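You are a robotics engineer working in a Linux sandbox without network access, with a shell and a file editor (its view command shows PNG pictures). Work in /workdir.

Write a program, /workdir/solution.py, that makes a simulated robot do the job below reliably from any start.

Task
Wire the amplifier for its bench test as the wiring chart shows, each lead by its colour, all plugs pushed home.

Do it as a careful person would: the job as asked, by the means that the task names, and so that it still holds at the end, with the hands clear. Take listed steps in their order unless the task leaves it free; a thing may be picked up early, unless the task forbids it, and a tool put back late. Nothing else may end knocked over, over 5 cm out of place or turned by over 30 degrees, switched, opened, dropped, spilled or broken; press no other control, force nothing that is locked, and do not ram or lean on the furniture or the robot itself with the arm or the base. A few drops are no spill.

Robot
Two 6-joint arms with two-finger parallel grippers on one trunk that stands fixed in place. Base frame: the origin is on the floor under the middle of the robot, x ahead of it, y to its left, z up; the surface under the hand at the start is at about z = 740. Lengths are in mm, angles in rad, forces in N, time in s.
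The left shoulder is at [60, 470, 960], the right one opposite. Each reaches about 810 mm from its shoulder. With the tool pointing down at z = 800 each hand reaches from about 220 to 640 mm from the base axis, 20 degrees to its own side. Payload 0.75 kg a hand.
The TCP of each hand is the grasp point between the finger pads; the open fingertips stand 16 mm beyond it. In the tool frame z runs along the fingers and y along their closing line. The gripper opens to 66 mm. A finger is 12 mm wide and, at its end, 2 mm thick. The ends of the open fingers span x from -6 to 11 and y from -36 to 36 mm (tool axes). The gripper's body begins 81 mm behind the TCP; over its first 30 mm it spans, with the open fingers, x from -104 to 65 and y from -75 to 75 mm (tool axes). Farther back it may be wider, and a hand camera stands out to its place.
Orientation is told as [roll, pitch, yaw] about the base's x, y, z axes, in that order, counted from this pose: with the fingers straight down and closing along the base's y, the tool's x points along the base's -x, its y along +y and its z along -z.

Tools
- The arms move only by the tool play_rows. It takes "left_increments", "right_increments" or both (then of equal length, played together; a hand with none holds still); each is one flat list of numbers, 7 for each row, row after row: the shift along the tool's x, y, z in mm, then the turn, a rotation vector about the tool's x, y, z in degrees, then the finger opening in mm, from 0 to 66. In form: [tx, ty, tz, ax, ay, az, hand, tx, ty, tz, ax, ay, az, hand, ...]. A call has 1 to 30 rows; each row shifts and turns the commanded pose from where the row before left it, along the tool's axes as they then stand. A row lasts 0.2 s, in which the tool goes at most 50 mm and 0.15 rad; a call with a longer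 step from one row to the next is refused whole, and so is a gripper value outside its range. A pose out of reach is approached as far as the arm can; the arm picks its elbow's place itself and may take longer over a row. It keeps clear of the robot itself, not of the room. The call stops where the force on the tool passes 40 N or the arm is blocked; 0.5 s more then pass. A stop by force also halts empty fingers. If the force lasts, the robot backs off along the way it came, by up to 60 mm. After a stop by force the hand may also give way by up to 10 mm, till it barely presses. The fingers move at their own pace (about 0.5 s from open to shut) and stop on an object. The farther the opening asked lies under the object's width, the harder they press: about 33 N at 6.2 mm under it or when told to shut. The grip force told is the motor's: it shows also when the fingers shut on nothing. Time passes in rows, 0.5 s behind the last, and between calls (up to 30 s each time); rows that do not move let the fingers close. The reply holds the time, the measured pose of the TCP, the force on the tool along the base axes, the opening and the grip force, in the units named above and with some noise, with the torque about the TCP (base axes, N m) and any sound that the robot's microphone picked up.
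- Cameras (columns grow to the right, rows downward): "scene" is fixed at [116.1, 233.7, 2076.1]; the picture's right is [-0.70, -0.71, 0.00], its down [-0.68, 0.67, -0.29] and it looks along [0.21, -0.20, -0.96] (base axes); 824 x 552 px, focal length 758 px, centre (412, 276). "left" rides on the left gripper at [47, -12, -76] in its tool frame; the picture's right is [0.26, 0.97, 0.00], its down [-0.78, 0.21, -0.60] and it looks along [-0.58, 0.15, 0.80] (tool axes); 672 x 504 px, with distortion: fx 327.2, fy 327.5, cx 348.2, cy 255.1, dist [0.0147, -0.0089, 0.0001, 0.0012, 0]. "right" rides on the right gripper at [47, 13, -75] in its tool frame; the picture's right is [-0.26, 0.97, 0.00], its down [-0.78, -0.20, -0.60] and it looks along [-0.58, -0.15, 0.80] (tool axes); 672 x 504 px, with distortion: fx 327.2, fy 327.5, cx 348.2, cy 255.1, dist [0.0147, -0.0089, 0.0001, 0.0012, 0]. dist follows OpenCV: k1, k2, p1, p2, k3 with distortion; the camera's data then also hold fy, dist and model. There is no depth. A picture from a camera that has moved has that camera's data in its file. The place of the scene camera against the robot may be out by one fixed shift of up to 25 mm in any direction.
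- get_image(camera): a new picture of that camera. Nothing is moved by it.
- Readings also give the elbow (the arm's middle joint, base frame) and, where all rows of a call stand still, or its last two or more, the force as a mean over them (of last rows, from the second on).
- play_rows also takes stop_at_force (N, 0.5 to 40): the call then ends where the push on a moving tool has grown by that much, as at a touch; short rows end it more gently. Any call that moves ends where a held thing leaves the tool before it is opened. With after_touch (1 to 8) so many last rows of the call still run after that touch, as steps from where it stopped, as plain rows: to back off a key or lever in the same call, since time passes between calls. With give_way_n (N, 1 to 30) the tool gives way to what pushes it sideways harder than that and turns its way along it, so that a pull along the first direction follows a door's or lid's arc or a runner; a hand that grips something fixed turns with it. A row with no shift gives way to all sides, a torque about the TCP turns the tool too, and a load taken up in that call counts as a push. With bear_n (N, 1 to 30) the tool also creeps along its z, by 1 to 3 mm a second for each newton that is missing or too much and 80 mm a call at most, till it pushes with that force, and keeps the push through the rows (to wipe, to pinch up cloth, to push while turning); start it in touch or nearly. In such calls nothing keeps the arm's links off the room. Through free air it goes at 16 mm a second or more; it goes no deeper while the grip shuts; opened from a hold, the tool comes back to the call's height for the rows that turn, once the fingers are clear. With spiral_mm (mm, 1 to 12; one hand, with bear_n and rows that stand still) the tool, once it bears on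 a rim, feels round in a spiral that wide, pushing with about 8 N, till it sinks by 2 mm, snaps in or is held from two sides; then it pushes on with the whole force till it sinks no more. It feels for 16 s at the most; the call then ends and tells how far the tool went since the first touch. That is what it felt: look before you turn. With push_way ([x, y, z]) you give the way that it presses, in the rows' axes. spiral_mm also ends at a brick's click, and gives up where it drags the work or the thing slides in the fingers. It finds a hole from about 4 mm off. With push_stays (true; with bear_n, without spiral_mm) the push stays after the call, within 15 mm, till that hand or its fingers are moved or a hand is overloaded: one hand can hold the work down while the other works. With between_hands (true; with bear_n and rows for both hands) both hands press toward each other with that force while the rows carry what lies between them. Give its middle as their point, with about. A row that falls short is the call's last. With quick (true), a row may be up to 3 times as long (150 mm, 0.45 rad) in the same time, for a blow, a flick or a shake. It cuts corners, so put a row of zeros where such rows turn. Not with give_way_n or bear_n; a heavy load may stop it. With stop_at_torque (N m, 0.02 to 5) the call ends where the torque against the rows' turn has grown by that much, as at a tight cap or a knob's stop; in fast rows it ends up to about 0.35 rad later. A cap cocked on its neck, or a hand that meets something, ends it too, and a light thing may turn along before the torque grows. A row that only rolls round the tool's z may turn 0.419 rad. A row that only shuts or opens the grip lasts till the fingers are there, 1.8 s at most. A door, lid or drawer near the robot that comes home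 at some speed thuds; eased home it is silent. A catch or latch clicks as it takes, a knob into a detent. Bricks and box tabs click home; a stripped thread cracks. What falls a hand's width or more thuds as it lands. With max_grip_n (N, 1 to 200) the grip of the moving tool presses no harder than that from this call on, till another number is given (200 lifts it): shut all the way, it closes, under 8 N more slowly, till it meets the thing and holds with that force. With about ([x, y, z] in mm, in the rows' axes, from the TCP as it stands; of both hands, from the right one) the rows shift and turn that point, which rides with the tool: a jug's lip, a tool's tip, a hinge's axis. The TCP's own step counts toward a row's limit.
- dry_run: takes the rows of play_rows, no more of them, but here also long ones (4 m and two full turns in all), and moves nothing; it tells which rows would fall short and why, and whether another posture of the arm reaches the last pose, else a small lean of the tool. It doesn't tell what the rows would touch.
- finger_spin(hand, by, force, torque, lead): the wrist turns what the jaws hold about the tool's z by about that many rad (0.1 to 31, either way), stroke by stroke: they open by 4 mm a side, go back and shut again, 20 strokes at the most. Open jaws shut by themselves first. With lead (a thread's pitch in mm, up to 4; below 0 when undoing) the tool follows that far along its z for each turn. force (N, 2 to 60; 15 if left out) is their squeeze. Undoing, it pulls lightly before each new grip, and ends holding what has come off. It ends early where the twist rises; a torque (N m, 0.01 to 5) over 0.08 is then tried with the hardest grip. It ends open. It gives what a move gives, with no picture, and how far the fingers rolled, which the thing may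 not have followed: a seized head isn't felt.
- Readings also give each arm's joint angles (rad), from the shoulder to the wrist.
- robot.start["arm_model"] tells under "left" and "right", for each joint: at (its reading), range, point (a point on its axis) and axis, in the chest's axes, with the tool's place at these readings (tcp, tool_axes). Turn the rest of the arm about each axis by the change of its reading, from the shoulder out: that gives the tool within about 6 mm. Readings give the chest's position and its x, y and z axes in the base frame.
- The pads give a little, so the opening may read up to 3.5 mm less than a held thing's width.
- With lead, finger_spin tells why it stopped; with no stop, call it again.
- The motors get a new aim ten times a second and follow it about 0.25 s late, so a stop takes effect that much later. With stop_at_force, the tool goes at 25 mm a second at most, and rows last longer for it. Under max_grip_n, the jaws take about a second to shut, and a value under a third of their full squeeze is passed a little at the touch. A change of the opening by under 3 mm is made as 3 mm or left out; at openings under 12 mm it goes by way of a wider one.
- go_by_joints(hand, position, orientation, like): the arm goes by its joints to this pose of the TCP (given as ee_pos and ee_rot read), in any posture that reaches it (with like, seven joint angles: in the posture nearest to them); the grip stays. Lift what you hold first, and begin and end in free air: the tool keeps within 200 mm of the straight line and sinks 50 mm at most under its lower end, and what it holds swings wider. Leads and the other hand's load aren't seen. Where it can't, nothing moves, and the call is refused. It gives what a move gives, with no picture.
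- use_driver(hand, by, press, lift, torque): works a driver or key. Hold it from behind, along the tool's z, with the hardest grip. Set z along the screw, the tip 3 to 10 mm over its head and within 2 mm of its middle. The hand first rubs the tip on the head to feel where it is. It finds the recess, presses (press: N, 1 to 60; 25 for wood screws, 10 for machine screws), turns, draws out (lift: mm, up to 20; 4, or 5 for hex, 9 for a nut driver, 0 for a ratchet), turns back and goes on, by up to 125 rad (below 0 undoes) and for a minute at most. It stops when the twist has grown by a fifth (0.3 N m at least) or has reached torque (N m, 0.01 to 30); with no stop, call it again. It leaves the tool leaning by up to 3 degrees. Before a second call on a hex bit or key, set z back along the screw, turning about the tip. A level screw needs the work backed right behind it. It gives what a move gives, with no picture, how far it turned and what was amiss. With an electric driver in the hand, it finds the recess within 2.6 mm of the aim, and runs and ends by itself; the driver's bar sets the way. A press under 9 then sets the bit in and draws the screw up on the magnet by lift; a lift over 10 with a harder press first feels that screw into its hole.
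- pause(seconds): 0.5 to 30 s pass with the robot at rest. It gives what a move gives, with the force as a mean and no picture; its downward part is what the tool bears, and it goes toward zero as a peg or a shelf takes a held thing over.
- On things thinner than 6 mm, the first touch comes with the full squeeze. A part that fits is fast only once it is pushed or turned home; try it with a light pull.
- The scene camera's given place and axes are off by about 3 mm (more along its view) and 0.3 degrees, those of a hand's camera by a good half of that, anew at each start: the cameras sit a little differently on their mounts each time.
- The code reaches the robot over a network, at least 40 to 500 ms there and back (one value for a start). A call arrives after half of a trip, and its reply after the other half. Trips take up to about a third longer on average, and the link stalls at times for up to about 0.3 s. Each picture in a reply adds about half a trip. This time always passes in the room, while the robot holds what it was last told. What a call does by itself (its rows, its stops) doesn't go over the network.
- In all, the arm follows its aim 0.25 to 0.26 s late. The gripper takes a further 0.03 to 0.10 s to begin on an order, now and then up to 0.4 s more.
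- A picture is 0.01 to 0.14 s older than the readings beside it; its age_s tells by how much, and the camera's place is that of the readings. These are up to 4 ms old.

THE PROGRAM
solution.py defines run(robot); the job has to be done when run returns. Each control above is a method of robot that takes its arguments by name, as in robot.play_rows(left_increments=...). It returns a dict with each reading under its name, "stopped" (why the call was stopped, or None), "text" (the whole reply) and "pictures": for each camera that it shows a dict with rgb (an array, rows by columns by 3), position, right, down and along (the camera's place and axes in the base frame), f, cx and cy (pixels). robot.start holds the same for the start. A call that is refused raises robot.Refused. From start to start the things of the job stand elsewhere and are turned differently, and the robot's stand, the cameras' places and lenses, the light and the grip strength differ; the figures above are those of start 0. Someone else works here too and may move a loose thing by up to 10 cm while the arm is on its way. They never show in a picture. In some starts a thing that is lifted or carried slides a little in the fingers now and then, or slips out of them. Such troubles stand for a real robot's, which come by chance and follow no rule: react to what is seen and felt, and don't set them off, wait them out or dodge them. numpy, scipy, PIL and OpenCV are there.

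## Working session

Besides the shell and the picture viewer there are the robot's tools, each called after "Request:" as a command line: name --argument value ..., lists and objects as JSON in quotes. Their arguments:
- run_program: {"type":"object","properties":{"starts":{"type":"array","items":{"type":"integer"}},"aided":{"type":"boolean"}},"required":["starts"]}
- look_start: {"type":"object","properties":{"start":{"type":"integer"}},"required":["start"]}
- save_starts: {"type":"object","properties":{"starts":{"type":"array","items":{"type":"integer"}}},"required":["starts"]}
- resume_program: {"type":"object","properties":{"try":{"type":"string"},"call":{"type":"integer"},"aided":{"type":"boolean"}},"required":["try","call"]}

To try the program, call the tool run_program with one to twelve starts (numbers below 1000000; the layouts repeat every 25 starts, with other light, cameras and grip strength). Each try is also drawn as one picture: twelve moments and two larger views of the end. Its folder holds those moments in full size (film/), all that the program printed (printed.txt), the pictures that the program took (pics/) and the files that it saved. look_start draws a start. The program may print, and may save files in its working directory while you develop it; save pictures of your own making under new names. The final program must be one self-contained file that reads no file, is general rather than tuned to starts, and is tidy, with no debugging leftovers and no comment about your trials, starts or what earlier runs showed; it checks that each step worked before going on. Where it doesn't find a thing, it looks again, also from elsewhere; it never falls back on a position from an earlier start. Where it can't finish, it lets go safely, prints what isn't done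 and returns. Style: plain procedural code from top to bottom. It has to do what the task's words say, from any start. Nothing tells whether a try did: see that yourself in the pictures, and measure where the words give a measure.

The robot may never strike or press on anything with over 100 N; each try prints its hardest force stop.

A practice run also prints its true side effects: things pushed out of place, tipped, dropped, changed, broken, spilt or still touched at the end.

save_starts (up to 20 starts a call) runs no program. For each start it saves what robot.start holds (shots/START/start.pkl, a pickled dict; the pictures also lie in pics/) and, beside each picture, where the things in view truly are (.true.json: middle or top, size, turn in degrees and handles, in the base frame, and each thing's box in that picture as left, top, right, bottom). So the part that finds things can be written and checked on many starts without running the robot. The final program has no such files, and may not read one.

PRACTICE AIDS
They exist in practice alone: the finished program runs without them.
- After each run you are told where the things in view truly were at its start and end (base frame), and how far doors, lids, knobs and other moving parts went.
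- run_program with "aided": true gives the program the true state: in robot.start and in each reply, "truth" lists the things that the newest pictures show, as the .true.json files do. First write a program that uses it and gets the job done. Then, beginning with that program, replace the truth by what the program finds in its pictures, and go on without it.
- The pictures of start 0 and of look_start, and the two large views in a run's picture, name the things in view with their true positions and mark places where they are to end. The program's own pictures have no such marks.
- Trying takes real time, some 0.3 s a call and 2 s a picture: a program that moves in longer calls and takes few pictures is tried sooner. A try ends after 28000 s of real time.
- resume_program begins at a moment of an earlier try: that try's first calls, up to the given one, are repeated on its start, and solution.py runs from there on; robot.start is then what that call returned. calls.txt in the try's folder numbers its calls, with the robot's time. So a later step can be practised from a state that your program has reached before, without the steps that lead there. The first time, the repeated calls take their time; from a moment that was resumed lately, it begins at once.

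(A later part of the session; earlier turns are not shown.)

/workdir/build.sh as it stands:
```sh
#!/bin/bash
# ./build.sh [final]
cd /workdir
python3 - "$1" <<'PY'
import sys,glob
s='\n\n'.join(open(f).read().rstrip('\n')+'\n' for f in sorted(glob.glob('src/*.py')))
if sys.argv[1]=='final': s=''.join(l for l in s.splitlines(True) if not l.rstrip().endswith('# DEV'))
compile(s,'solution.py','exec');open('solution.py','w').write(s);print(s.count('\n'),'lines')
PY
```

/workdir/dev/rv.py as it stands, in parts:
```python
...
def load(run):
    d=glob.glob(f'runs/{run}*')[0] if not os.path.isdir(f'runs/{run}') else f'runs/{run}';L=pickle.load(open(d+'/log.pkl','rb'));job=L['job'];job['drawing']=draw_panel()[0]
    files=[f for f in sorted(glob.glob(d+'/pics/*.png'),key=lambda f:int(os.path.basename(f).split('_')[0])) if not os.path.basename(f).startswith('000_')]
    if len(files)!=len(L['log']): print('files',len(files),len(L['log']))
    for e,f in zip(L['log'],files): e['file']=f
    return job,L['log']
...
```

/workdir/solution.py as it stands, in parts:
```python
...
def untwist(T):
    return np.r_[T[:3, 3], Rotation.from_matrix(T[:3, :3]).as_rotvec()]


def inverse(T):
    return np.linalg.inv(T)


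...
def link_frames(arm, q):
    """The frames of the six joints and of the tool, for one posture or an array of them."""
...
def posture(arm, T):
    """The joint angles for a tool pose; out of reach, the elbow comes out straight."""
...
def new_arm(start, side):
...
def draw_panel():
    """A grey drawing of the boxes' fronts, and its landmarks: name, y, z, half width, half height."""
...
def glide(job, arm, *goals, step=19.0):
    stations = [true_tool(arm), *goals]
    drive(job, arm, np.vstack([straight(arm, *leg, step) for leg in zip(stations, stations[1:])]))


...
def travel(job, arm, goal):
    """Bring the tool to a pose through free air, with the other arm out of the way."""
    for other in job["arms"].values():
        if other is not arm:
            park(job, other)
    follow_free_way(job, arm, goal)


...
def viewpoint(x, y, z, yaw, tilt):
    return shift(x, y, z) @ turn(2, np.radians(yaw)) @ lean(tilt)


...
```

```bash
cd /workdir; grep -rhi "short\|reach" runs/*/printed.txt runs/*/trace.txt | grep -v "can't be reached" | cut -c1-400 | sort | uniq -c | sort -rn | head -10; grep -n "" runs/015_start22/calls.txt | sed -n 345,362p; python3 - <<'E'
import pickle
st=pickle.load(open('/workdir/shots/0/start.pkl','rb'));print(st.keys());print(st['text'])
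E
grep -h "^     c.* l " runs/01[345]*/trace.txt | awk -F'q \\[' '{split($2,a," "); if (a[1]+0<-112 && a[2]+0>95) print $0}' | cut -c1-120 | sort -t'[' -k3,3n | head -60
```

```text
      1 {'stopped': None, 'text': 'left hand would fall short: row 1 (row 1: the arm is stretched; short by 123.0 mm and 0.0 rad; no clear posture reaches the last pose from here)', 'left hand would fall short': 'row 1 (row 1: the arm is stretched; short by 123.0 mm and 0.0 rad; no clear posture reaches the last pose from here)', 'truth': [{'name': 'red lead', 'centre': [524.0, 132.0, 744.0], 'corners': [
345:345 527.1 s play_rows
346:346 531.2 s play_rows
347:347 531.5 s get_image
348:348 533.5 s play_rows
349:349 534.7 s play_rows
350:350 535.1 s get_image
351:351 536.4 s play_rows
352:352 537.5 s play_rows
353:353 538.5 s play_rows
354:354 539.7 s play_rows
355:355 541.0 s play_rows
356:356 543.5 s play_rows
357:357 545.3 s play_rows
358:358 549.6 s play_rows
359:359 551.7 s play_rows
360:360 552.0 s get_image
361:361 554.9 s play_rows
362:362 558.9 s play_rows
dict_keys(['stopped', 'text', 'clock', 'left_ee_pos', 'left_ee_rot', 'left_contact_force', 'left_ft_torque', 'left_finger_gap', 'left_grip_force', 'left_joint angles', 'left_elbow', 'right_ee_pos', 'right_ee_rot', 'right_contact_force', 'right_ft_torque', 'right_finger_gap', 'right_grip_force', 'right_joint angles', 'right_elbow', 'chest position', 'chest axes', 'pictures', 'arm_model'])
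clock: 0.0
left_ee_pos: [330.4, 126.6, 1000.5]
left_ee_rot: [0.01, 0.007, 0.0]
left_contact_force: [0.2, 0.3, -0.1]
left_ft_torque: [0.03, 0.0, 0.02]
left_finger_gap: 66.0
left_grip_force: 0.0
left_joint angles: [0.904, 0.284, 0.0, 1.389, 0.0, 1.482, 0.902]
left_elbow: [147.0, 359.1, 1231.1]
right_ee_pos: [318.2, -156.8, 1093.2]
right_ee_rot: [-0.006, 0.005, 0.0]
right_contact_force: [0.5, -1.0, -0.8]
right_ft_torque: [-0.02, 0.02, 0.05]
right_finger_gap: 66.0
right_grip_force: 0.0
right_joint angles: [0.881, 0.176, 0.0, 1.232, 0.002, 1.74, 0.88]
right_elbow: [131.1, -383.9, 1245.0]
chest position: [0.0, 0.1, 960.1]
chest axes: [[1.0, 0.0, 0.0], [0.0, 1.0, 0.0], [0.0, 0.0, 1.0]]
     c62 l t=126 [279.7 -23.  781.8] q [-130   98  118   51   85  -86] lag [  7  -1 -20   0  -6   5] F [-3.4, 12.3, 2.6]
     c63 l t=128 [287.  -25.  768.6] q [-129  101  116   52   83  -86] lag [  6  -4 -15   0  -7   7] F [-3.3, 10.5, 2.4]
     c64 l t=129 [289.5 -26.3 764.4] q [-129  103  115   52   82  -86] lag [  6  -2 -12   0 -10   8] F [-4.1, 10.6, 3.9]
     c65 l t=130 [290.6 -26.  763.7] q [-128  103  115   51   82  -84] lag [  2  -3 -11   8  -7  -9] F [-4.5, 12.2, 3.3]
     c264 l t=460 [289.7 -54.9 806.6] q [-124   96  110   28   81  -76] lag [ -2 -14   2   3  -5  -5] F [-2.2, 11.7, 2.0
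     c307 l t=535 [261.1 -53.1 808.5] q [-124   99  100    9   98  -57] lag [ -2  -3 -18   6   5  -8] F [-4.2, 14.5, 0.5
     c312 l t=542 [262.2 -54.  809.4] q [-124   99   99   10   99  -58] lag [  0 -55   4  -7   0  -1] F [5.6, -15.6, -3.
     c61 l t=124 [303.3 -50.6 808.2] q [-124   96  111   45   83   12] lag [ -4  -7 -14   6   3  -4] F [-3.9, 12.7, 3.4]
     c66 l t=131 [301.2 -52.1 810.4] q [-124   96  111   45   83   12] lag [ -1 -52   8   3   0 -10] F [5.1, -13.0, -5.4
     c269 l t=468 [288.5 -52.3 802.5] q [-123   96  111   27   79  -75] lag [ -5 -57   9   1   1  -7] F [5.0, -12.4, -5.
     c286 l t=534 [ 261.  -134.7  787.3] q [-123  111   93  -15   64   26] lag [ -2  -6 -17   4   3  -9] F [-5.3, 16.8, 
     c287 l t=535 [ 263.1 -141.8  774.6] q [-123  116   87  -15   65   26] lag [ -4  -8 -13   6  -3 -13] F [-4.2, 13.0, 
     c288 l t=536 [ 263.6 -142.9  772.3] q [-123  117   86  -15   65   25] lag [ -6   9 -29   7 -10  -8] F [-4.4, 14.0, 
     c289 l t=538 [ 263.6 -143.1  772.1] q [-123  117   86  -15   65   25] lag [ -8  34 -60  10  -5 -12] F [-3.1, 13.5, 
     c290 l t=538 [ 263.6 -143.4  772.2] q [-123  117   86  -15   65   25] lag [ -9  52 -78  12   4 -14] F [-3.9, 11.8, 
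     c291 l t=540 [ 263.6 -143.8  772.3] q [-123  117   86  -14   65   24] lag [-10  55 -82  10   7 -12] F [-3.4, 11.9, 
     c292 l t=541 [ 263.7 -144.   772.4] q [-123  118   86  -15   65   25] lag [-11  58 -84  11   6 -14] F [-2.4, 9.8, 3
     c293 l t=544 [ 263.7 -144.   772.2] q [-123  118   86  -15   65   25] lag [-11  58 -84  12   7 -14] F [2.2, -5.7, 0
     c308 l t=536 [268.  -59.3 776.5] q [-123  107   96    9   93  -57] lag [  2  -9 -11   7  -6  -5] F [-4.4, 13.5, 3.3
     c309 l t=538 [270.  -61.1 763.9] q [-123  110   95   10   91  -57] lag [  4  -9 -10   0  -5  -6] F [-5.5, 13.5, 3.2
     c310 l t=539 [270.8 -62.5 759.2] q [-123  111   94   10   90  -58] lag [  3  -7 -10  -1  -1  -2] F [-5.9, 15.6, 3.9
     c311 l t=540 [271.  -62.6 758.8] q [-123  111   94   10   90  -58] lag [ 3 -8 -8 -2 -2  3] F [-3.1, 8.2, 3.1] gap 2
     c265 l t=462 [301.6 -57.9 776.2] q [-122  103  106   28   76  -76] lag [  1 -13  -6   5  -3  -3] F [-5.1, 11.6, 3.2
     c266 l t=463 [304.  -61.6 764.1] q [-122  107  104   29   75  -76] lag [  3 -11 -10   0  -2   3] F [-5.1, 12.6, 3.4
     c285 l t=531 [ 261.6 -120.4  800.7] q [-122  104  103  -17   60   28] lag [ -3  -5 -18  -2   4   5] F [-5.2, 15.2, 
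     c62 l t=126 [315.4 -58.  779.2] q [-122  105  105   45   79   13] lag [ 1 -9 -9 10 -6 -5] F [-5.9, 11.9, 3.0] gap 1
     c267 l t=464 [304.8 -64.3 761.4] q [-121  108  103   29   74  -76] lag [  5  -1 -20  -7   6   4] F [-5.8, 12.6, 6.6
     c268 l t=466 [304.5 -64.6 761.4] q [-121  108  103   28   74  -75] lag [  4  -2 -16   1   3  -1] F [-1.3, 3.2, 0.2]
     c294 l t=545 [ 260.9 -107.6  829.1] q [-121   96  108  -16   66   27] lag [ -6   2 -39   6 -11  -9] F [5.7, -15.0, 
     c35 l t=97 [340.1  -4.1 779.4] q [-121  101  119   70   90   -7] lag [  1  -7  -7  10 -11  -8] F [-4.0, 9.8, 3.8] g
     c63 l t=127 [320.2 -59.5 766.7] q [-121  108  103   46   78   13] lag [  1  -7 -15   7  -1  -3] F [-4.5, 11.5, 3.7]
     c64 l t=128 [322.7 -61.1 761.5] q [-121  110  102   46   77   13] lag [  2  -5 -17   6   1  -1] F [-5.2, 13.2, 4.4]
     c65 l t=129 [323.  -61.4 761.7] q [-121  110  101   46   77   13] lag [  2  -6 -14   7   0  -2] F [-5.2, 11.0, 3.9]
     c36 l t=98 [347.   -3.5 766.3] q [-120  104  117   71   88   -7] lag [ 1 -8 -8  9 -9 -4] F [-4.6, 9.7, 3.5] gap 13.
     c294 l t=508 [266.7 -82.  764.9] q [-119  106  106   -7   69   15] lag [  0 -18  10  -4 -15   8] F [-4.1, 12.3, 2.2
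     c296 l t=445 [268.  -28.8 779.6] q [-119   97  115    1   84  -38] lag [  4 -11  -5   5 -13  -4] F [-5.0, 12.1, 2.9
     c296 l t=511 [266.6 -83.5 762.2] q [-119  106  105   -7   68   17] lag [  0 -15   7  -1  -9   0] F [-0.1, 3.0, 2.9]
     c37 l t=100 [350.1  -3.9 761. ] q [-119  105  117   72   87   -7] lag [  2  -7 -11   3  -5   3] F [-4.0, 9.6, 4.2] 
     c38 l t=102 [350.3  -4.1 761.2] q [-119  106  116   72   87   -7] lag [ 2 -8 -9  2 -6  0] F [-1.3, 3.7, 0.8] gap 23
     c291 l t=504 [266.4 -72.  794.3] q [-118   97  113   -7   70   16] lag [ -1 -12  11  -7 -17  11] F [-0.3, 4.1, 4.0]
     c292 l t=505 [266.8 -74.3 775.8] q [-118  101  111   -7   68   16] lag [ -2 -14   2  -9 -14  12] F [-3.7, 10.9, 2.9
     c293 l t=507 [266.3 -78.4 769.3] q [-118  104  108   -7   69   16] lag [ -1 -16   3  -5  -4   5] F [-4.2, 12.7, 2.0
     c295 l t=509 [266.2 -81.3 761.4] q [-118  106  106   -7   69   16] lag [ -1 -14   5  -1 -18   7] F [-4.3, 11.4, 3.3
     c297 l t=446 [270.4 -30.  766. ] q [-118  100  114    1   82  -38] lag [  3 -11  -4   6 -14  -4] F [-4.6, 11.1, 2.8
     c298 l t=447 [271.  -31.  761.2] q [-118  101  114    1   81  -38] lag [  3  -8  -4   5 -16  -4] F [-5.7, 10.9, 5.5
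     c299 l t=448 [272.3 -32.5 760.8] q [-118  101  114    2   80  -38] lag [ 3 -9 -4  1 -5 -6] F [-2.5, 6.7, 3.5] gap 2
     c302 l t=566 [ 297.5 -135.9  762.8] q [-117  122   79  -18   69   33] lag [  -9   67 -105   13   19  -16] F [-6.9, 
     c303 l t=567 [ 298.5 -137.9  759. ] q [-117  124   77  -18   69   32] lag [  -9   69 -105    9   18  -13] F [-6.2, 
     c304 l t=568 [ 298.5 -138.1  759. ] q [-117  124   77  -18   70   32] lag [  -9   72 -107    2   20   -6] F [-5.5, 
     c305 l t=570 [ 298.4 -139.9  759.3] q [-117  125   75  -18   71   33] lag [ -9  68 -94   5  10 -12] F [-8.3, 18.3, 
     c306 l t=571 [ 299.  -140.   759.3] q [-117  125   75  -19   71   33] lag [-11  68 -94  13  12 -16] F [-2.2, 5.2, 6
     c341 l t=578 [290.3 -82.7 787.2] q [-117  102  109  -11   57   26] lag [  0  -5 -13   2   0  -4] F [-5.0, 14.0, 3.3
     c342 l t=579 [291.6 -90.  774.8] q [-117  106  104  -12   58   26] lag [ -1  -7  -5  -1 -12   4] F [-5.7, 14.1, 3.3
     c343 l t=581 [291.7 -92.1 767.9] q [-117  108  103  -13   57   28] lag [ -2  -6 -10   7 -10 -10] F [-4.4, 13.4, 3.4
     c344 l t=582 [293.3 -94.4 762.3] q [-117  110  101  -11   57   27] lag [ -2  -6  -9   6 -10 -10] F [-5.0, 14.2, 3.8
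     c345 l t=583 [293.4 -95.3 758.9] q [-117  111  101  -12   56   26] lag [ -3  -3 -17  -2  -4  -7] F [-5.7, 13.4, 3.6
     c346 l t=584 [293.  -96.5 759.5] q [-117  111  101  -12   56   26] lag [ -2  -4 -13   3  -5  -5] F [-3.0, 8.4, 3.7]
     c347 l t=586 [284.7 -70.4 802.3] q [-117   96  115  -11   60   26] lag [  4 -45   8   0 -12   4] F [5.0, -13.2, -5.
     c358 l t=631 [294.9 -52.7 777.1] q [-117   98  118    8   62  -23] lag [  0  -4 -24   9  -1 -11] F [-5.6, 11.5, 2.0
     c359 l t=632 [298.2 -58.1 764.6] q [-117  102  115    9   61  -24] lag [  0  -5 -20   3  -1  -2] F [-4.4, 9.1, 4.4]
```

```bash
cd /workdir; ./build.sh; cp solution.py bak/solution015.py; cat >> solution.py <<'E'


def run(robot):
    drawing, marks = draw_panel()
    job = {"robot": robot, "arms": {side: new_arm(robot.start, side) for side in ("left", "right")},
           "rig": np.array([557., -110, 778, 0]), "plugged": set(), "sounds": []}
    arm = job["arms"]["left"]
    travel(job, arm, viewpoint(300, -30, 850, -80, 25))
    def dry(T):
        step = untwist(inverse(arm["aim"]) @ T)
        r = robot.dry_run(left_increments=[*step[:3], *np.degrees(step[3:]), 30])
        return r
    for tilt, yaw in ((30, -80), (10, -80), (20, -110), (20, -50)):
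        for x in (220, 260, 300, 340):
            for y in (-60, -100, -140, -180):
                T = viewpoint(x, y, 765, yaw, tilt)
                q = posture(arm, T)
                F = link_frames(arm, q)
                r = dry(T)
                print(tilt, yaw, x, y, np.round(q * 100), F[2][:3, 3], F[4][:3, 3], r["text"][:150])
    take = robot.play_rows
    for goal in (viewpoint(262, -120, 800, -80, 30), viewpoint(262, -150, 775, -80, 30), viewpoint(262, -170, 775, -80, 30)):
        glide(job, arm, goal)
        print({k: v for k, v in job["reply"].items() if k not in ("pictures", "truth")})
E
```

```text
1559 lines
```

Request:
run_program --starts '[22]' --aided true

```text
start 22: the program ran to its end; ended at 34 s after 71 calls; force stops 0; side effects: none; picture: runs/016_start22/film.png
truly, at the start (base frame, mm): red lead middle [442.0, 79.0, 743.0]; red plug middle [473.0, -56.0, 746.0], turned 18.0 degrees; red plug middle [435.0, -59.0, 747.0], turned -51.0 degrees; blue lead middle [438.0, -88.0, 743.0]; blue plug middle [475.0, -221.0, 746.0], turned 171.0 degrees; blue plug middle [437.0, -226.0, 746.0], turned 17.0 degrees; yellow lead middle [252.0, -18.0, 743.0]; yellow plug middle [293.0, -150.0, 746.0], turned 19.0 degrees; yellow plug middle [256.0, -156.0, 746.0], turned 20.0 degrees; green lead middle [496.0, -463.0, 743.0]; green plug middle [471.0, -319.0, 747.0], turned 24.0 degrees; green plug middle [435.0, -330.0, 747.0], turned -169.0 degrees; black lead middle [407.0, -374.0, 743.0]; black plug middle [374.0, -242.0, 746.0], turned 32.0 degrees; black plug middle [339.0, -256.0, 746.0], turned -168.0 degrees
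truly, at the end (base frame, mm): red lead middle [442.0, 79.0, 743.0]; red plug middle [473.0, -56.0, 746.0], turned 18.0 degrees; red plug middle [435.0, -59.0, 747.0], turned -51.0 degrees; blue lead middle [438.0, -88.0, 743.0]; blue plug middle [475.0, -221.0, 746.0], turned 171.0 degrees; blue plug middle [437.0, -226.0, 746.0], turned 17.0 degrees; yellow lead middle [252.0, -18.0, 743.0]; yellow plug middle [293.0, -150.0, 746.0], turned 19.0 degrees; yellow plug middle [256.0, -156.0, 746.0], turned 20.0 degrees; green lead middle [496.0, -463.0, 743.0]; green plug middle [471.0, -319.0, 747.0], turned 24.0 degrees; green plug middle [435.0, -330.0, 747.0], turned -169.0 degrees; black lead middle [407.0, -374.0, 743.0]; black plug middle [374.0, -242.0, 746.0], turned 32.0 degrees; black plug middle [339.0, -256.0, 746.0], turned -168.0 degrees; finger link middle [368.0, -735.0, 778.0], turned 90.0 degrees
, 1.0, 0.0], [0.0, 0.0, 1.0]]", 'clock': 32.2, 'left_ee_pos': [260.6, -149.6, 774.3], 'left_ee_rot': [0.003, -0.522, -1.402], 'left_contact_force': [-6.5, 16.7, 1.6], 'left_ft_torque': [-0.21, -0.08, 0.07], 'left_finger_gap': 65.9, 'left_grip_force': 0.1, 'left_joint angles': [1.232, 0.981, 0.0, 1.037, 0.141, 0.613, -0.264], 'left_elbow': [154.0, 203.9, 1076.8], 'right_ee_pos': [288.4, -401.6, 1003.6], 'right_ee_rot': [0.0, -0.195, 0.347], 'right_contact_force': [2.6, 0.4, -0.3], 'right_ft_torque': [0.0, 0.0, -0.02], 'right_finger_gap': 65.9, 'right_grip_force': 0.1, 'right_joint angles': [0.281, -0.515, 0.0, 2.257, 0.012, 1.206, -0.07], 'right_elbow': [-32.0, -497.0, 1250.2], "left joints allow a turn about the tool's z of": [1.92, -3.316], 'chest position': [-0.2, -0.0, 960.1], 'chest axes': [[1.0, 0.0, 0.0], [0.0, 1.0, 0.0], [0.0, 0.0, 1.0]]}
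{'stopped': None, 'text': "clock: 33.6\nleft_ee_pos: [262.9, -169.8, 774.3]\nleft_ee_rot: [0.002, -0.527, -1.398]\nleft_contact_force: [-6.8, 20.6, 3.3]\nleft_ft_torque: [-0.23, -0.05, 0.01]\nleft_finger_gap: 65.9\nleft_grip_force: 0.0\nleft_joint angles: [1.241, 1.066, 0.0, 0.866, 0.122, 0.693, -0.232]\nleft_elbow: [153.9, 194.1, 1052.9]\nright_ee_pos: [288.4, -401.6, 1003.6]\nright_ee_rot: [0.0, -0.195, 0.347]\nright_contact_force: [3.3, 0.9, 0.2]\nright_ft_torque: [-0.06, 0.0, -0.03]\nright_finger_gap: 65.9\nright_grip_force: 0.1\nright_joint angles: [0.281, -0.515, 0.0, 2.257, 0.012, 1.206, -0.07]\nright_elbow: [-32.0, -497.0, 1250.2]\nleft joints allow a turn about the tool's z of: [1.92, -3.142]\nchest position: [-0.2, -0.0, 960.1]\nchest axes: [[1.0, 0.0, 0.0], [0.0, 1.0, 0.0], [0.0, 0.0, 1.0]]", 'clock': 33.6, 'left_ee_pos': [262.9, -169.8, 774.3], 'left_ee_rot': [0.002, -0.527, -1.398], 'left_contact_force': [-6.8, 20.6, 3.3], 'left_ft_torque': [-0.23, -0.05, 0.01], 'left_finger_gap': 65.9, 'left_grip_force': 0.0, 'left_joint angles': [1.241, 1.066, 0.0, 0.866, 0.122, 0.693, -0.232], 'left_elbow': [153.9, 194.1, 1052.9], 'right_ee_pos': [288.4, -401.6, 1003.6], 'right_ee_rot': [0.0, -0.195, 0.347], 'right_contact_force': [3.3, 0.9, 0.2], 'right_ft_torque': [-0.06, 0.0, -0.03], 'right_finger_gap': 65.9, 'right_grip_force': 0.1, 'right_joint angles': [0.281, -0.515, 0.0, 2.257, 0.012, 1.206, -0.07], 'right_elbow': [-32.0, -497.0, 1250.2], "left joints allow a turn about the tool's z of": [1.92, -3.142], 'chest position': [-0.2, -0.0, 960.1], 'chest axes': [[1.0, 0.0, 0.0], [0.0, 1.0, 0.0], [0.0, 0.0, 1.0]]}
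```

```bash
cd /workdir; cp bak/solution015.py solution.py; cut -c1-260 runs/016_start22/printed.txt | head -70; cat runs/016_start22/trace.txt | grep -v miss | cut -c1-200
```

```text
30 -80 220 -60 [-125.   91.  144.  -26.   28.   38.] [ 135.5  241.3 1148.5] [202.7  38.3 938. ] left hand would fall short: row 1 (row 1: the arm would meet the robot's body; short by 40.0 mm and 0.017 rad; no clear posture reaches the last pose 
30 -80 220 -100 [-128.  100.  124.  -16.   38.   25.] [ 134.5  223.2 1124.5] [202.7  -1.7 938. ] left hand would fall short: row 1 (row 1: the arm would meet the robot's body; short by 45.0 mm and 0.017 rad; no clear posture reaches the last pose 
30 -80 220 -140 [-130.  112.  100.  -10.   50.   17.] [ 133.7  205.2 1094. ] [202.7 -41.7 938. ] left hand would fall short: row 1 (row 1: the arm would meet the robot's body; short by 53.0 mm and 0.017 rad; no clear posture reaches the last pose 
30 -80 220 -180 [-132.  127.   69.   -6.   66.   12.] [ 133.   187.4 1051.1] [202.7 -81.7 938. ] left hand would fall short: row 1 (row 1: the arm would meet the robot's body; short by 64.0 mm and 0.017 rad; no clear posture reaches the last pose 
30 -80 260 -60 [-117.   94.  137.  -35.   34.   52.] [ 156.2  242.4 1140.2] [242.7  38.3 938. ] left hand would fall short: row 1 (row 1: the arm would meet the robot's body; short by 4.0 mm and 0.0 rad; no clear posture reaches the last pose fro
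30 -80 260 -100 [-120.  104.  116.  -23.   43.   38.] [ 155.1  224.2 1115. ] [242.7  -1.7 938. ] left hand would fall short: row 1 (row 1: the arm would meet the robot's body; short by 5.0 mm and 0.0 rad; no clear posture reaches the last pose fro
30 -80 260 -140 [-123.  116.   91.  -16.   56.   28.] [ 154.1  206.  1082.3] [242.7 -41.7 938. ] left hand would fall short: row 1 (row 1: the arm would meet the robot's body; short by 6.0 mm and 0.0 rad; no clear posture reaches the last pose fro
30 -80 260 -180 [-125.  133.   57.  -11.   73.   21.] [ 153.2  188.3 1033.7] [242.7 -81.7 938. ] left hand would fall short: row 1 (row 1: the arm would meet the robot's body; short by 4.0 mm and 0.0 rad; no clear posture reaches the last pose fro
30 -80 300 -60 [-109.   98.  128.  -39.   40.   62.] [ 176.7  243.7 1129.3] [282.7  38.3 938. ] every row is in reach
30 -80 300 -100 [-113.  109.  106.  -28.   50.   48.] [ 175.4  225.3 1102.4] [282.7  -1.7 938. ] every row is in reach
30 -80 300 -140 [-116.  122.   80.  -20.   63.   37.] [ 174.3  207.  1066.2] [282.7 -41.7 938. ] every row is in reach
30 -80 300 -180 [-119.  142.   37.  -14.   84.   28.] [ 173.1  189.5 1005. ] [282.7 -81.7 938. ] every row is in reach
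30 -80 340 -60 [-102.  104.  117.  -41.   48.   69.] [ 196.8  245.  1115.4] [322.7  38.3 938. ] every row is in reach
30 -80 340 -100 [-106.  115.   94.  -30.   58.   55.] [ 195.5  226.4 1085.7] [322.7  -1.7 938. ] every row is in reach
30 -80 340 -140 [-110.  130.   63.  -23.   72.   43.] [ 194.3  208.2 1043.3] [322.7 -41.7 938. ] every row is in reach
30 -80 340 -180 [-113.  161.    0.  -16.  103.   32.] [191.3 194.1 949. ] [320.2 -76.6 938.2] left hand would fall short: row 1 (row 1: joint 2 at its end (1 is at the shoulder); short by 19.0 mm and 0.0 rad; no clear posture reaches the last p
10 -80 220 -60 [-127.  103.  108.   -3.   85.   14.] [ 137.7  219.3 1117. ] [214.  -25.8 961.7] left hand would fall short: row 1 (row 1: the arm would meet the robot's body; short by 37.0 mm and 0.07 rad; no clear posture reaches the last pose f
10 -80 220 -100 [-129.  117.   80.   -2.   99.   12.] [ 137.7  199.4 1079.4] [214.  -65.8 961.7] left hand would fall short: row 1 (row 1: the arm would meet the robot's body; short by 42.0 mm and 0.07 rad; no clear posture reaches the last pose f
10 -80 220 -140 [-131.  139.   36.   -2.  122.    9.] [ 137.6  179.4 1015. ] [ 214.  -105.8  961.7] left hand would fall short: row 1 (row 1: the arm would meet the robot's body; short by 49.0 mm and 0.087 rad; no clear posture reaches the last pose 
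10 -80 220 -180 [-133.  157.    0.   -1.  140.    7.] [134.1 173.3 960.9] [ 206.9 -117.7  961.6] left hand would fall short: row 1 (row 1: the arm would meet the robot's body; short by 59.0 mm and 0.087 rad; no clear posture reaches the last pose 
10 -80 260 -60 [-120.  108.   99.   -4.   90.   22.] [ 157.9  219.4 1105.4] [254.  -25.8 961.7] every row is in reach
10 -80 260 -100 [-122.  123.   69.   -3.  105.   19.] [ 157.8  199.5 1063.6] [254.  -65.8 961.7] every row is in reach
10 -80 260 -140 [-125.  157.    0.   -3.  140.   15.] [157.5 180.2 960.9] [ 253.4 -104.1  961.7] left hand would fall short: row 1 (row 1: joint 2 at its end (1 is at the shoulder); short by 8.0 mm and 0.017 rad; no clear posture reaches the last 
10 -80 260 -180 [-127.  157.    0.   -2.  140.   13.] [151.8 178.3 960.9] [ 242.  -107.8  961.6] left hand would fall short: row 1 (row 1: joint 2 at its end (1 is at the shoulder); short by 43.0 mm and 0.07 rad; no clear posture reaches the last 
10 -80 300 -60 [-113.  113.   88.   -6.   96.   29.] [ 178.1  219.5 1089.7] [294.  -25.8 961.7] every row is in reach
10 -80 300 -100 [-116.  131.   53.   -5.  114.   25.] [ 178.   199.5 1040.1] [294.  -65.8 961.7] every row is in reach
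10 -80 300 -140 [-118.  157.    0.   -4.  140.   21.] [175.  186.7 960.9] [288.  -91.2 961.6] left hand would fall short: row 1 (row 1: joint 2 at its end (1 is at the shoulder); short by 20.0 mm and 0.035 rad; no clear posture reaches the last
10 -80 300 -180 [-121.  157.    0.   -3.  140.   19.] [168.5 184.2 960.8] [275.1 -96.3 961.6] left hand would fall short: row 1 (row 1: joint 2 at its end (1 is at the shoulder); short by 52.0 mm and 0.087 rad; no clear posture reaches the last
10 -80 340 -60 [-107.  121.   72.   -7.  104.   36.] [ 198.2  219.6 1068.2] [334.  -25.8 961.7] every row is in reach
10 -80 340 -100 [-110.  146.   23.   -5.  129.   31.] [198.2 199.6 995.4] [334.  -65.8 961.7] every row is in reach
10 -80 340 -140 [-113.  157.    0.   -5.  141.   27.] [191.3 193.9 960.9] [320.2 -77.  961.6] left hand would fall short: row 1 (row 1: joint 2 at its end (1 is at the shoulder); short by 32.0 mm and 0.052 rad; no clear posture reaches the last
10 -80 340 -180 [-115.  157.    0.   -4.  140.   25.] [184.2 190.6 960.8] [306.2 -83.5 961.5] left hand would fall short: row 1 (row 1: joint 2 at its end (1 is at the shoulder); short by 64.0 mm and 0.105 rad; no clear posture reaches the last
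20 -110 220 -60 [-120.   99.  120.  -35.   72.   96.] [ 153.8  231.5 1126.8] [243.4   4.2 952.7] left hand would fall short: row 1 (row 1: the arm would meet the robot's body; short by 25.0 mm and 0.105 rad; no clear posture reaches the last pose 
20 -110 220 -100 [-122.  111.   95.  -30.   83.   88.] [ 153.3  212.2 1095.5] [243.4 -35.8 952.7] left hand would fall short: row 1 (row 1: the arm would meet the robot's body; short by 28.0 mm and 0.105 rad; no clear posture reaches the last pose 
20 -110 220 -140 [-125.  127.   63.  -26.   98.   79.] [ 152.9  193.1 1050.4] [243.4 -75.8 952.7] left hand would fall short: row 1 (row 1: the arm would meet the robot's body; short by 33.0 mm and 0.105 rad; no clear posture reaches the last pose 
20 -110 220 -180 [-127.  158.    0.  -22.  128.   69.] [151.2 178.2 956.4] [ 240.9 -108.1  952.8] left hand would fall short: row 1 (row 1: the arm would meet the robot's body; short by 41.0 mm and 0.122 rad; no clear posture reaches the last pose 
20 -110 260 -60 [-112.  104.  110.  -35.   78.  102.] [ 174.   232.  1114.5] [283.4   4.2 952.7] every row is in reach
20 -110 260 -100 [-115.  117.   84.  -31.   90.   93.] [ 173.5  212.7 1080. ] [283.4 -35.8 952.7] every row is in reach
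20 -110 260 -140 [-118.  136.   46.  -26.  108.   83.] [ 173.   193.5 1025.5] [283.4 -75.8 952.7] every row is in reach
20 -110 260 -180 [-121.  158.    0.  -23.  130.   75.] [168.8 184.3 956.5] [275.8 -96.  952.9] left hand would fall short: row 1 (row 1: joint 2 at its end (1 is at the shoulder); short by 29.0 mm and 0.087 rad; no clear posture reaches the last
20 -110 300 -60 [-106.  110.   98.  -35.   86.  107.] [ 194.2  232.5 1098.2] [323.4   4.2 952.7] every row is in reach
20 -110 300 -100 [-109.  124.   69.  -31.   99.   97.] [ 193.6  213.2 1058.4] [323.4 -35.8 952.7] every row is in reach
20 -110 300 -140 [-112.  158.    0.  -26.  132.   83.] [192.8 194.6 956.4] [323.2 -75.5 952.7] left hand would fall short: row 1 (row 1: joint 2 at its end (1 is at the shoulder); short by 8.0 mm and 0.035 rad; another posture of the arm reaches
20 -110 300 -180 [-115.  158.    0.  -25.  131.   81.] [185.3 191.1 956.6] [308.4 -82.5 953.1] left hand would fall short: row 1 (row 1: joint 2 at its end (1 is at the shoulder); short by 41.0 mm and 0.122 rad; no clear posture reaches the last
20 -110 340 -60 [-99. 118.  82. -34.  96. 110.] [ 214.2  233.1 1076.6] [363.4   4.2 952.7] every row is in reach
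20 -110 340 -100 [-103.  136.   46.  -30.  112.   99.] [ 213.6  213.8 1025.3] [363.4 -35.8 952.7] every row is in reach
20 -110 340 -140 [-106.  158.    0.  -27.  133.   89.] [208.4 202.8 956.5] [354.3 -59.4 952.9] left hand would fall short: row 1 (row 1: joint 2 at its end (1 is at the shoulder); short by 23.0 mm and 0.087 rad; no clear posture reaches the last
20 -110 340 -180 [-109.  158.    0.  -26.  133.   86.] [200.5 198.5 956.7] [338.5 -67.9 953.3] left hand would fall short: row 1 (row 1: joint 2 at its end (1 is at the shoulder); short by 55.0 mm and 0.175 rad; no clear posture reaches the last
20 -50 220 -60 [-133.   97.  125.   26.   63.  -65.] [ 119.4  225.1 1133.3] [176.1  -7.7 952.7] left hand would fall short: row 1 (row 1: the arm would meet the robot's body; short by 48.0 mm and 0.209 rad; no clear posture reaches the last pose 
20 -50 220 -100 [-135.  109.  101.   23.   75.  -62.] [ 119.1  206.  1102.5] [176.1 -47.7 952.7] left hand would fall short: row 1 (row 1: the arm would meet the robot's body; short by 54.0 mm and 0.209 rad; no clear posture reaches the last pose 
20 -50 220 -140 [-137.  124.   69.   21.   91.  -60.] [ 118.8  186.8 1059.4] [176.1 -87.7 952.7] left hand would fall short: row 1 (row 1: the arm would meet the robot's body; short by 63.0 mm and 0.209 rad; no clear posture reaches the last pose 
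20 -50 220 -180 [-138.  158.    0.   18.  125.  -53.] [118.2 169.8 956.4] [ 175.5 -124.7  952.7] left hand would fall short: row 1 (row 1: the arm would meet the robot's body; short by 75.0 mm and 0.209 rad; no clear posture reaches the last pose 
20 -50 260 -60 [-125.  100.  118.   21.   64.  -53.] [ 139.8  225.5 1125.4] [216.1  -7.7 952.7] left hand would fall short: row 1 (row 1: the arm would meet the robot's body; short by 3.0 mm and 0.017 rad; no clear posture reaches the last pose f
20 -50 260 -100 [-128.  112.   94.   19.   77.  -52.] [ 139.4  206.3 1092.9] [216.1 -47.7 952.7] left hand would fall short: row 1 (row 1: the arm would meet the robot's body; short by 4.0 mm and 0.017 rad; no clear posture reaches the last pose f
20 -50 260 -140 [-130.  129.   60.   17.   94.  -51.] [ 139.1  187.2 1045.2] [216.1 -87.7 952.7] left hand would fall short: row 1 (row 1: the arm would meet the robot's body; short by 5.0 mm and 0.017 rad; no clear posture reaches the last pose f
20 -50 260 -180 [-132.  158.    0.   16.  124.  -47.] [137.2 174.2 956.4] [ 213.1 -116.1  952.8] left hand would fall short: row 1 (row 1: joint 2 at its end (1 is at the shoulder); short by 20.0 mm and 0.052 rad; no clear posture reaches the last
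20 -50 300 -60 [-118.  104.  110.   17.   67.  -42.] [ 160.1  225.9 1114.7] [256.1  -7.7 952.7] every row is in reach
20 -50 300 -100 [-121.  117.   84.   16.   81.  -42.] [ 159.7  206.7 1079.3] [256.1 -47.7 952.7] every row is in reach
20 -50 300 -140 [-123.  137.   44.   14.  101.  -42.] [ 159.2  187.6 1022.4] [256.1 -87.7 952.7] every row is in reach
20 -50 300 -180 [-125.  158.    0.   14.  124.  -40.] [155.2 179.5 956.5] [ 248.8 -105.6  953. ] left hand would fall short: row 1 (row 1: joint 2 at its end (1 is at the shoulder); short by 29.0 mm and 0.087 rad; no clear posture reaches the last
20 -50 340 -60 [-111.  109.   99.   12.   72.  -32.] [ 180.3  226.4 1100.4] [296.1  -7.7 952.7] every row is in reach
20 -50 340 -100 [-114.  124.   70.   12.   87.  -33.] [ 179.8  207.1 1060.2] [296.1 -47.7 952.7] every row is in reach
20 -50 340 -140 [-117.  156.    4.   11.  120.  -32.] [179.1 188.4 962.9] [296.1 -87.7 952.7] left hand would fall short: row 1 (row 1: joint 2 at its end (1 is at the shoulder); short by 7.0 mm and 0.017 rad; no clear posture reaches the last 
20 -50 340 -180 [-119.  158.    0.   12.  123.  -34.] [172.2 185.6 956.6] [282.5 -93.4 953.1] left hand would fall short: row 1 (row 1: joint 2 at its end (1 is at the shoulder); short by 41.0 mm and 0.122 rad; no clear posture reaches the last
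{'stopped': None, 'text': "clock: 30.5\nleft_ee_pos: [259.9, -118.3, 798.1]\nleft_ee_rot: [0.0, -0.515, -1.401]\nleft_contact_force: [-4.6, 13.5, 1.4]\nleft_ft_torque: [0.22, 0.13, -0.04]\nleft_finger_gap: 65.9\nleft_grip_force: 0.1\nleft_joint angles: [1.213,
{'stopped': None, 'text': "clock: 32.2\nleft_ee_pos: [260.6, -149.6, 774.3]\nleft_ee_rot: [0.003, -0.522, -1.402]\nleft_contact_force: [-6.5, 16.7, 1.6]\nleft_ft_torque: [-0.21, -0.08, 0.07]\nleft_finger_gap: 65.9\nleft_grip_force: 0.1\nleft_joint angles: [1.2
{'stopped': None, 'text': "clock: 33.6\nleft_ee_pos: [262.9, -169.8, 774.3]\nleft_ee_rot: [0.002, -0.527, -1.398]\nleft_contact_force: [-6.8, 20.6, 3.3]\nleft_ft_torque: [-0.23, -0.05, 0.01]\nleft_finger_gap: 65.9\nleft_grip_force: 0.0\nleft_joint angles: [1.2
     c1 r t=1 [ 318.3 -271.3 1108.5] q [ 66  10 132   0 172  66] lag [ -1 -21  -7   1   2   0] F [2.1, 2.5, -0.2] gap 65.9  
   way 0 straight 5
     c2 r t=3 [ 289.9 -400.9 1004.5] q [ 28 -31 205   1 121  -7] lag [  0 -20   0   2   0   1] F [6.0, 2.5, 3.8] gap 65.9  
     c3 l t=4 [ 290.7    2.4 1039.6] q [-111   89   39    1  188 -111] lag [  0 -22  -7   0   1   0] F [0.7, 0.4, 0.1] gap 65.9  
   way 0 straight 12
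     c4 l t=8 [300.7 -29.5 850.2] q [-107   77  131  -21   65   46] lag [  3  -5   3 -10  -6  10] F [0.6, -4.0, 3.6] gap 65.9  
     c5 l t=30 [ 259.9 -118.3  798.1] q [-121  103  105  -17   56   31] lag [ -1  -4 -18  -2  -9  -1] F [-4.6, 13.5, 1.4] gap 65.9  
     c6 l t=32 [ 260.6 -149.6  774.3] q [-123  118   84  -14   61   26] lag [  1  -3 -21  -3   3  -2] F [-6.5, 16.7, 1.6] gap 65.9  
     c7 l t=34 [ 262.9 -169.8  774.3] q [-124  126   67  -12   69   23] lag [ -2  -3 -24   0  10  -5] F [-6.8, 20.6, 3.3] gap 65.9  
```

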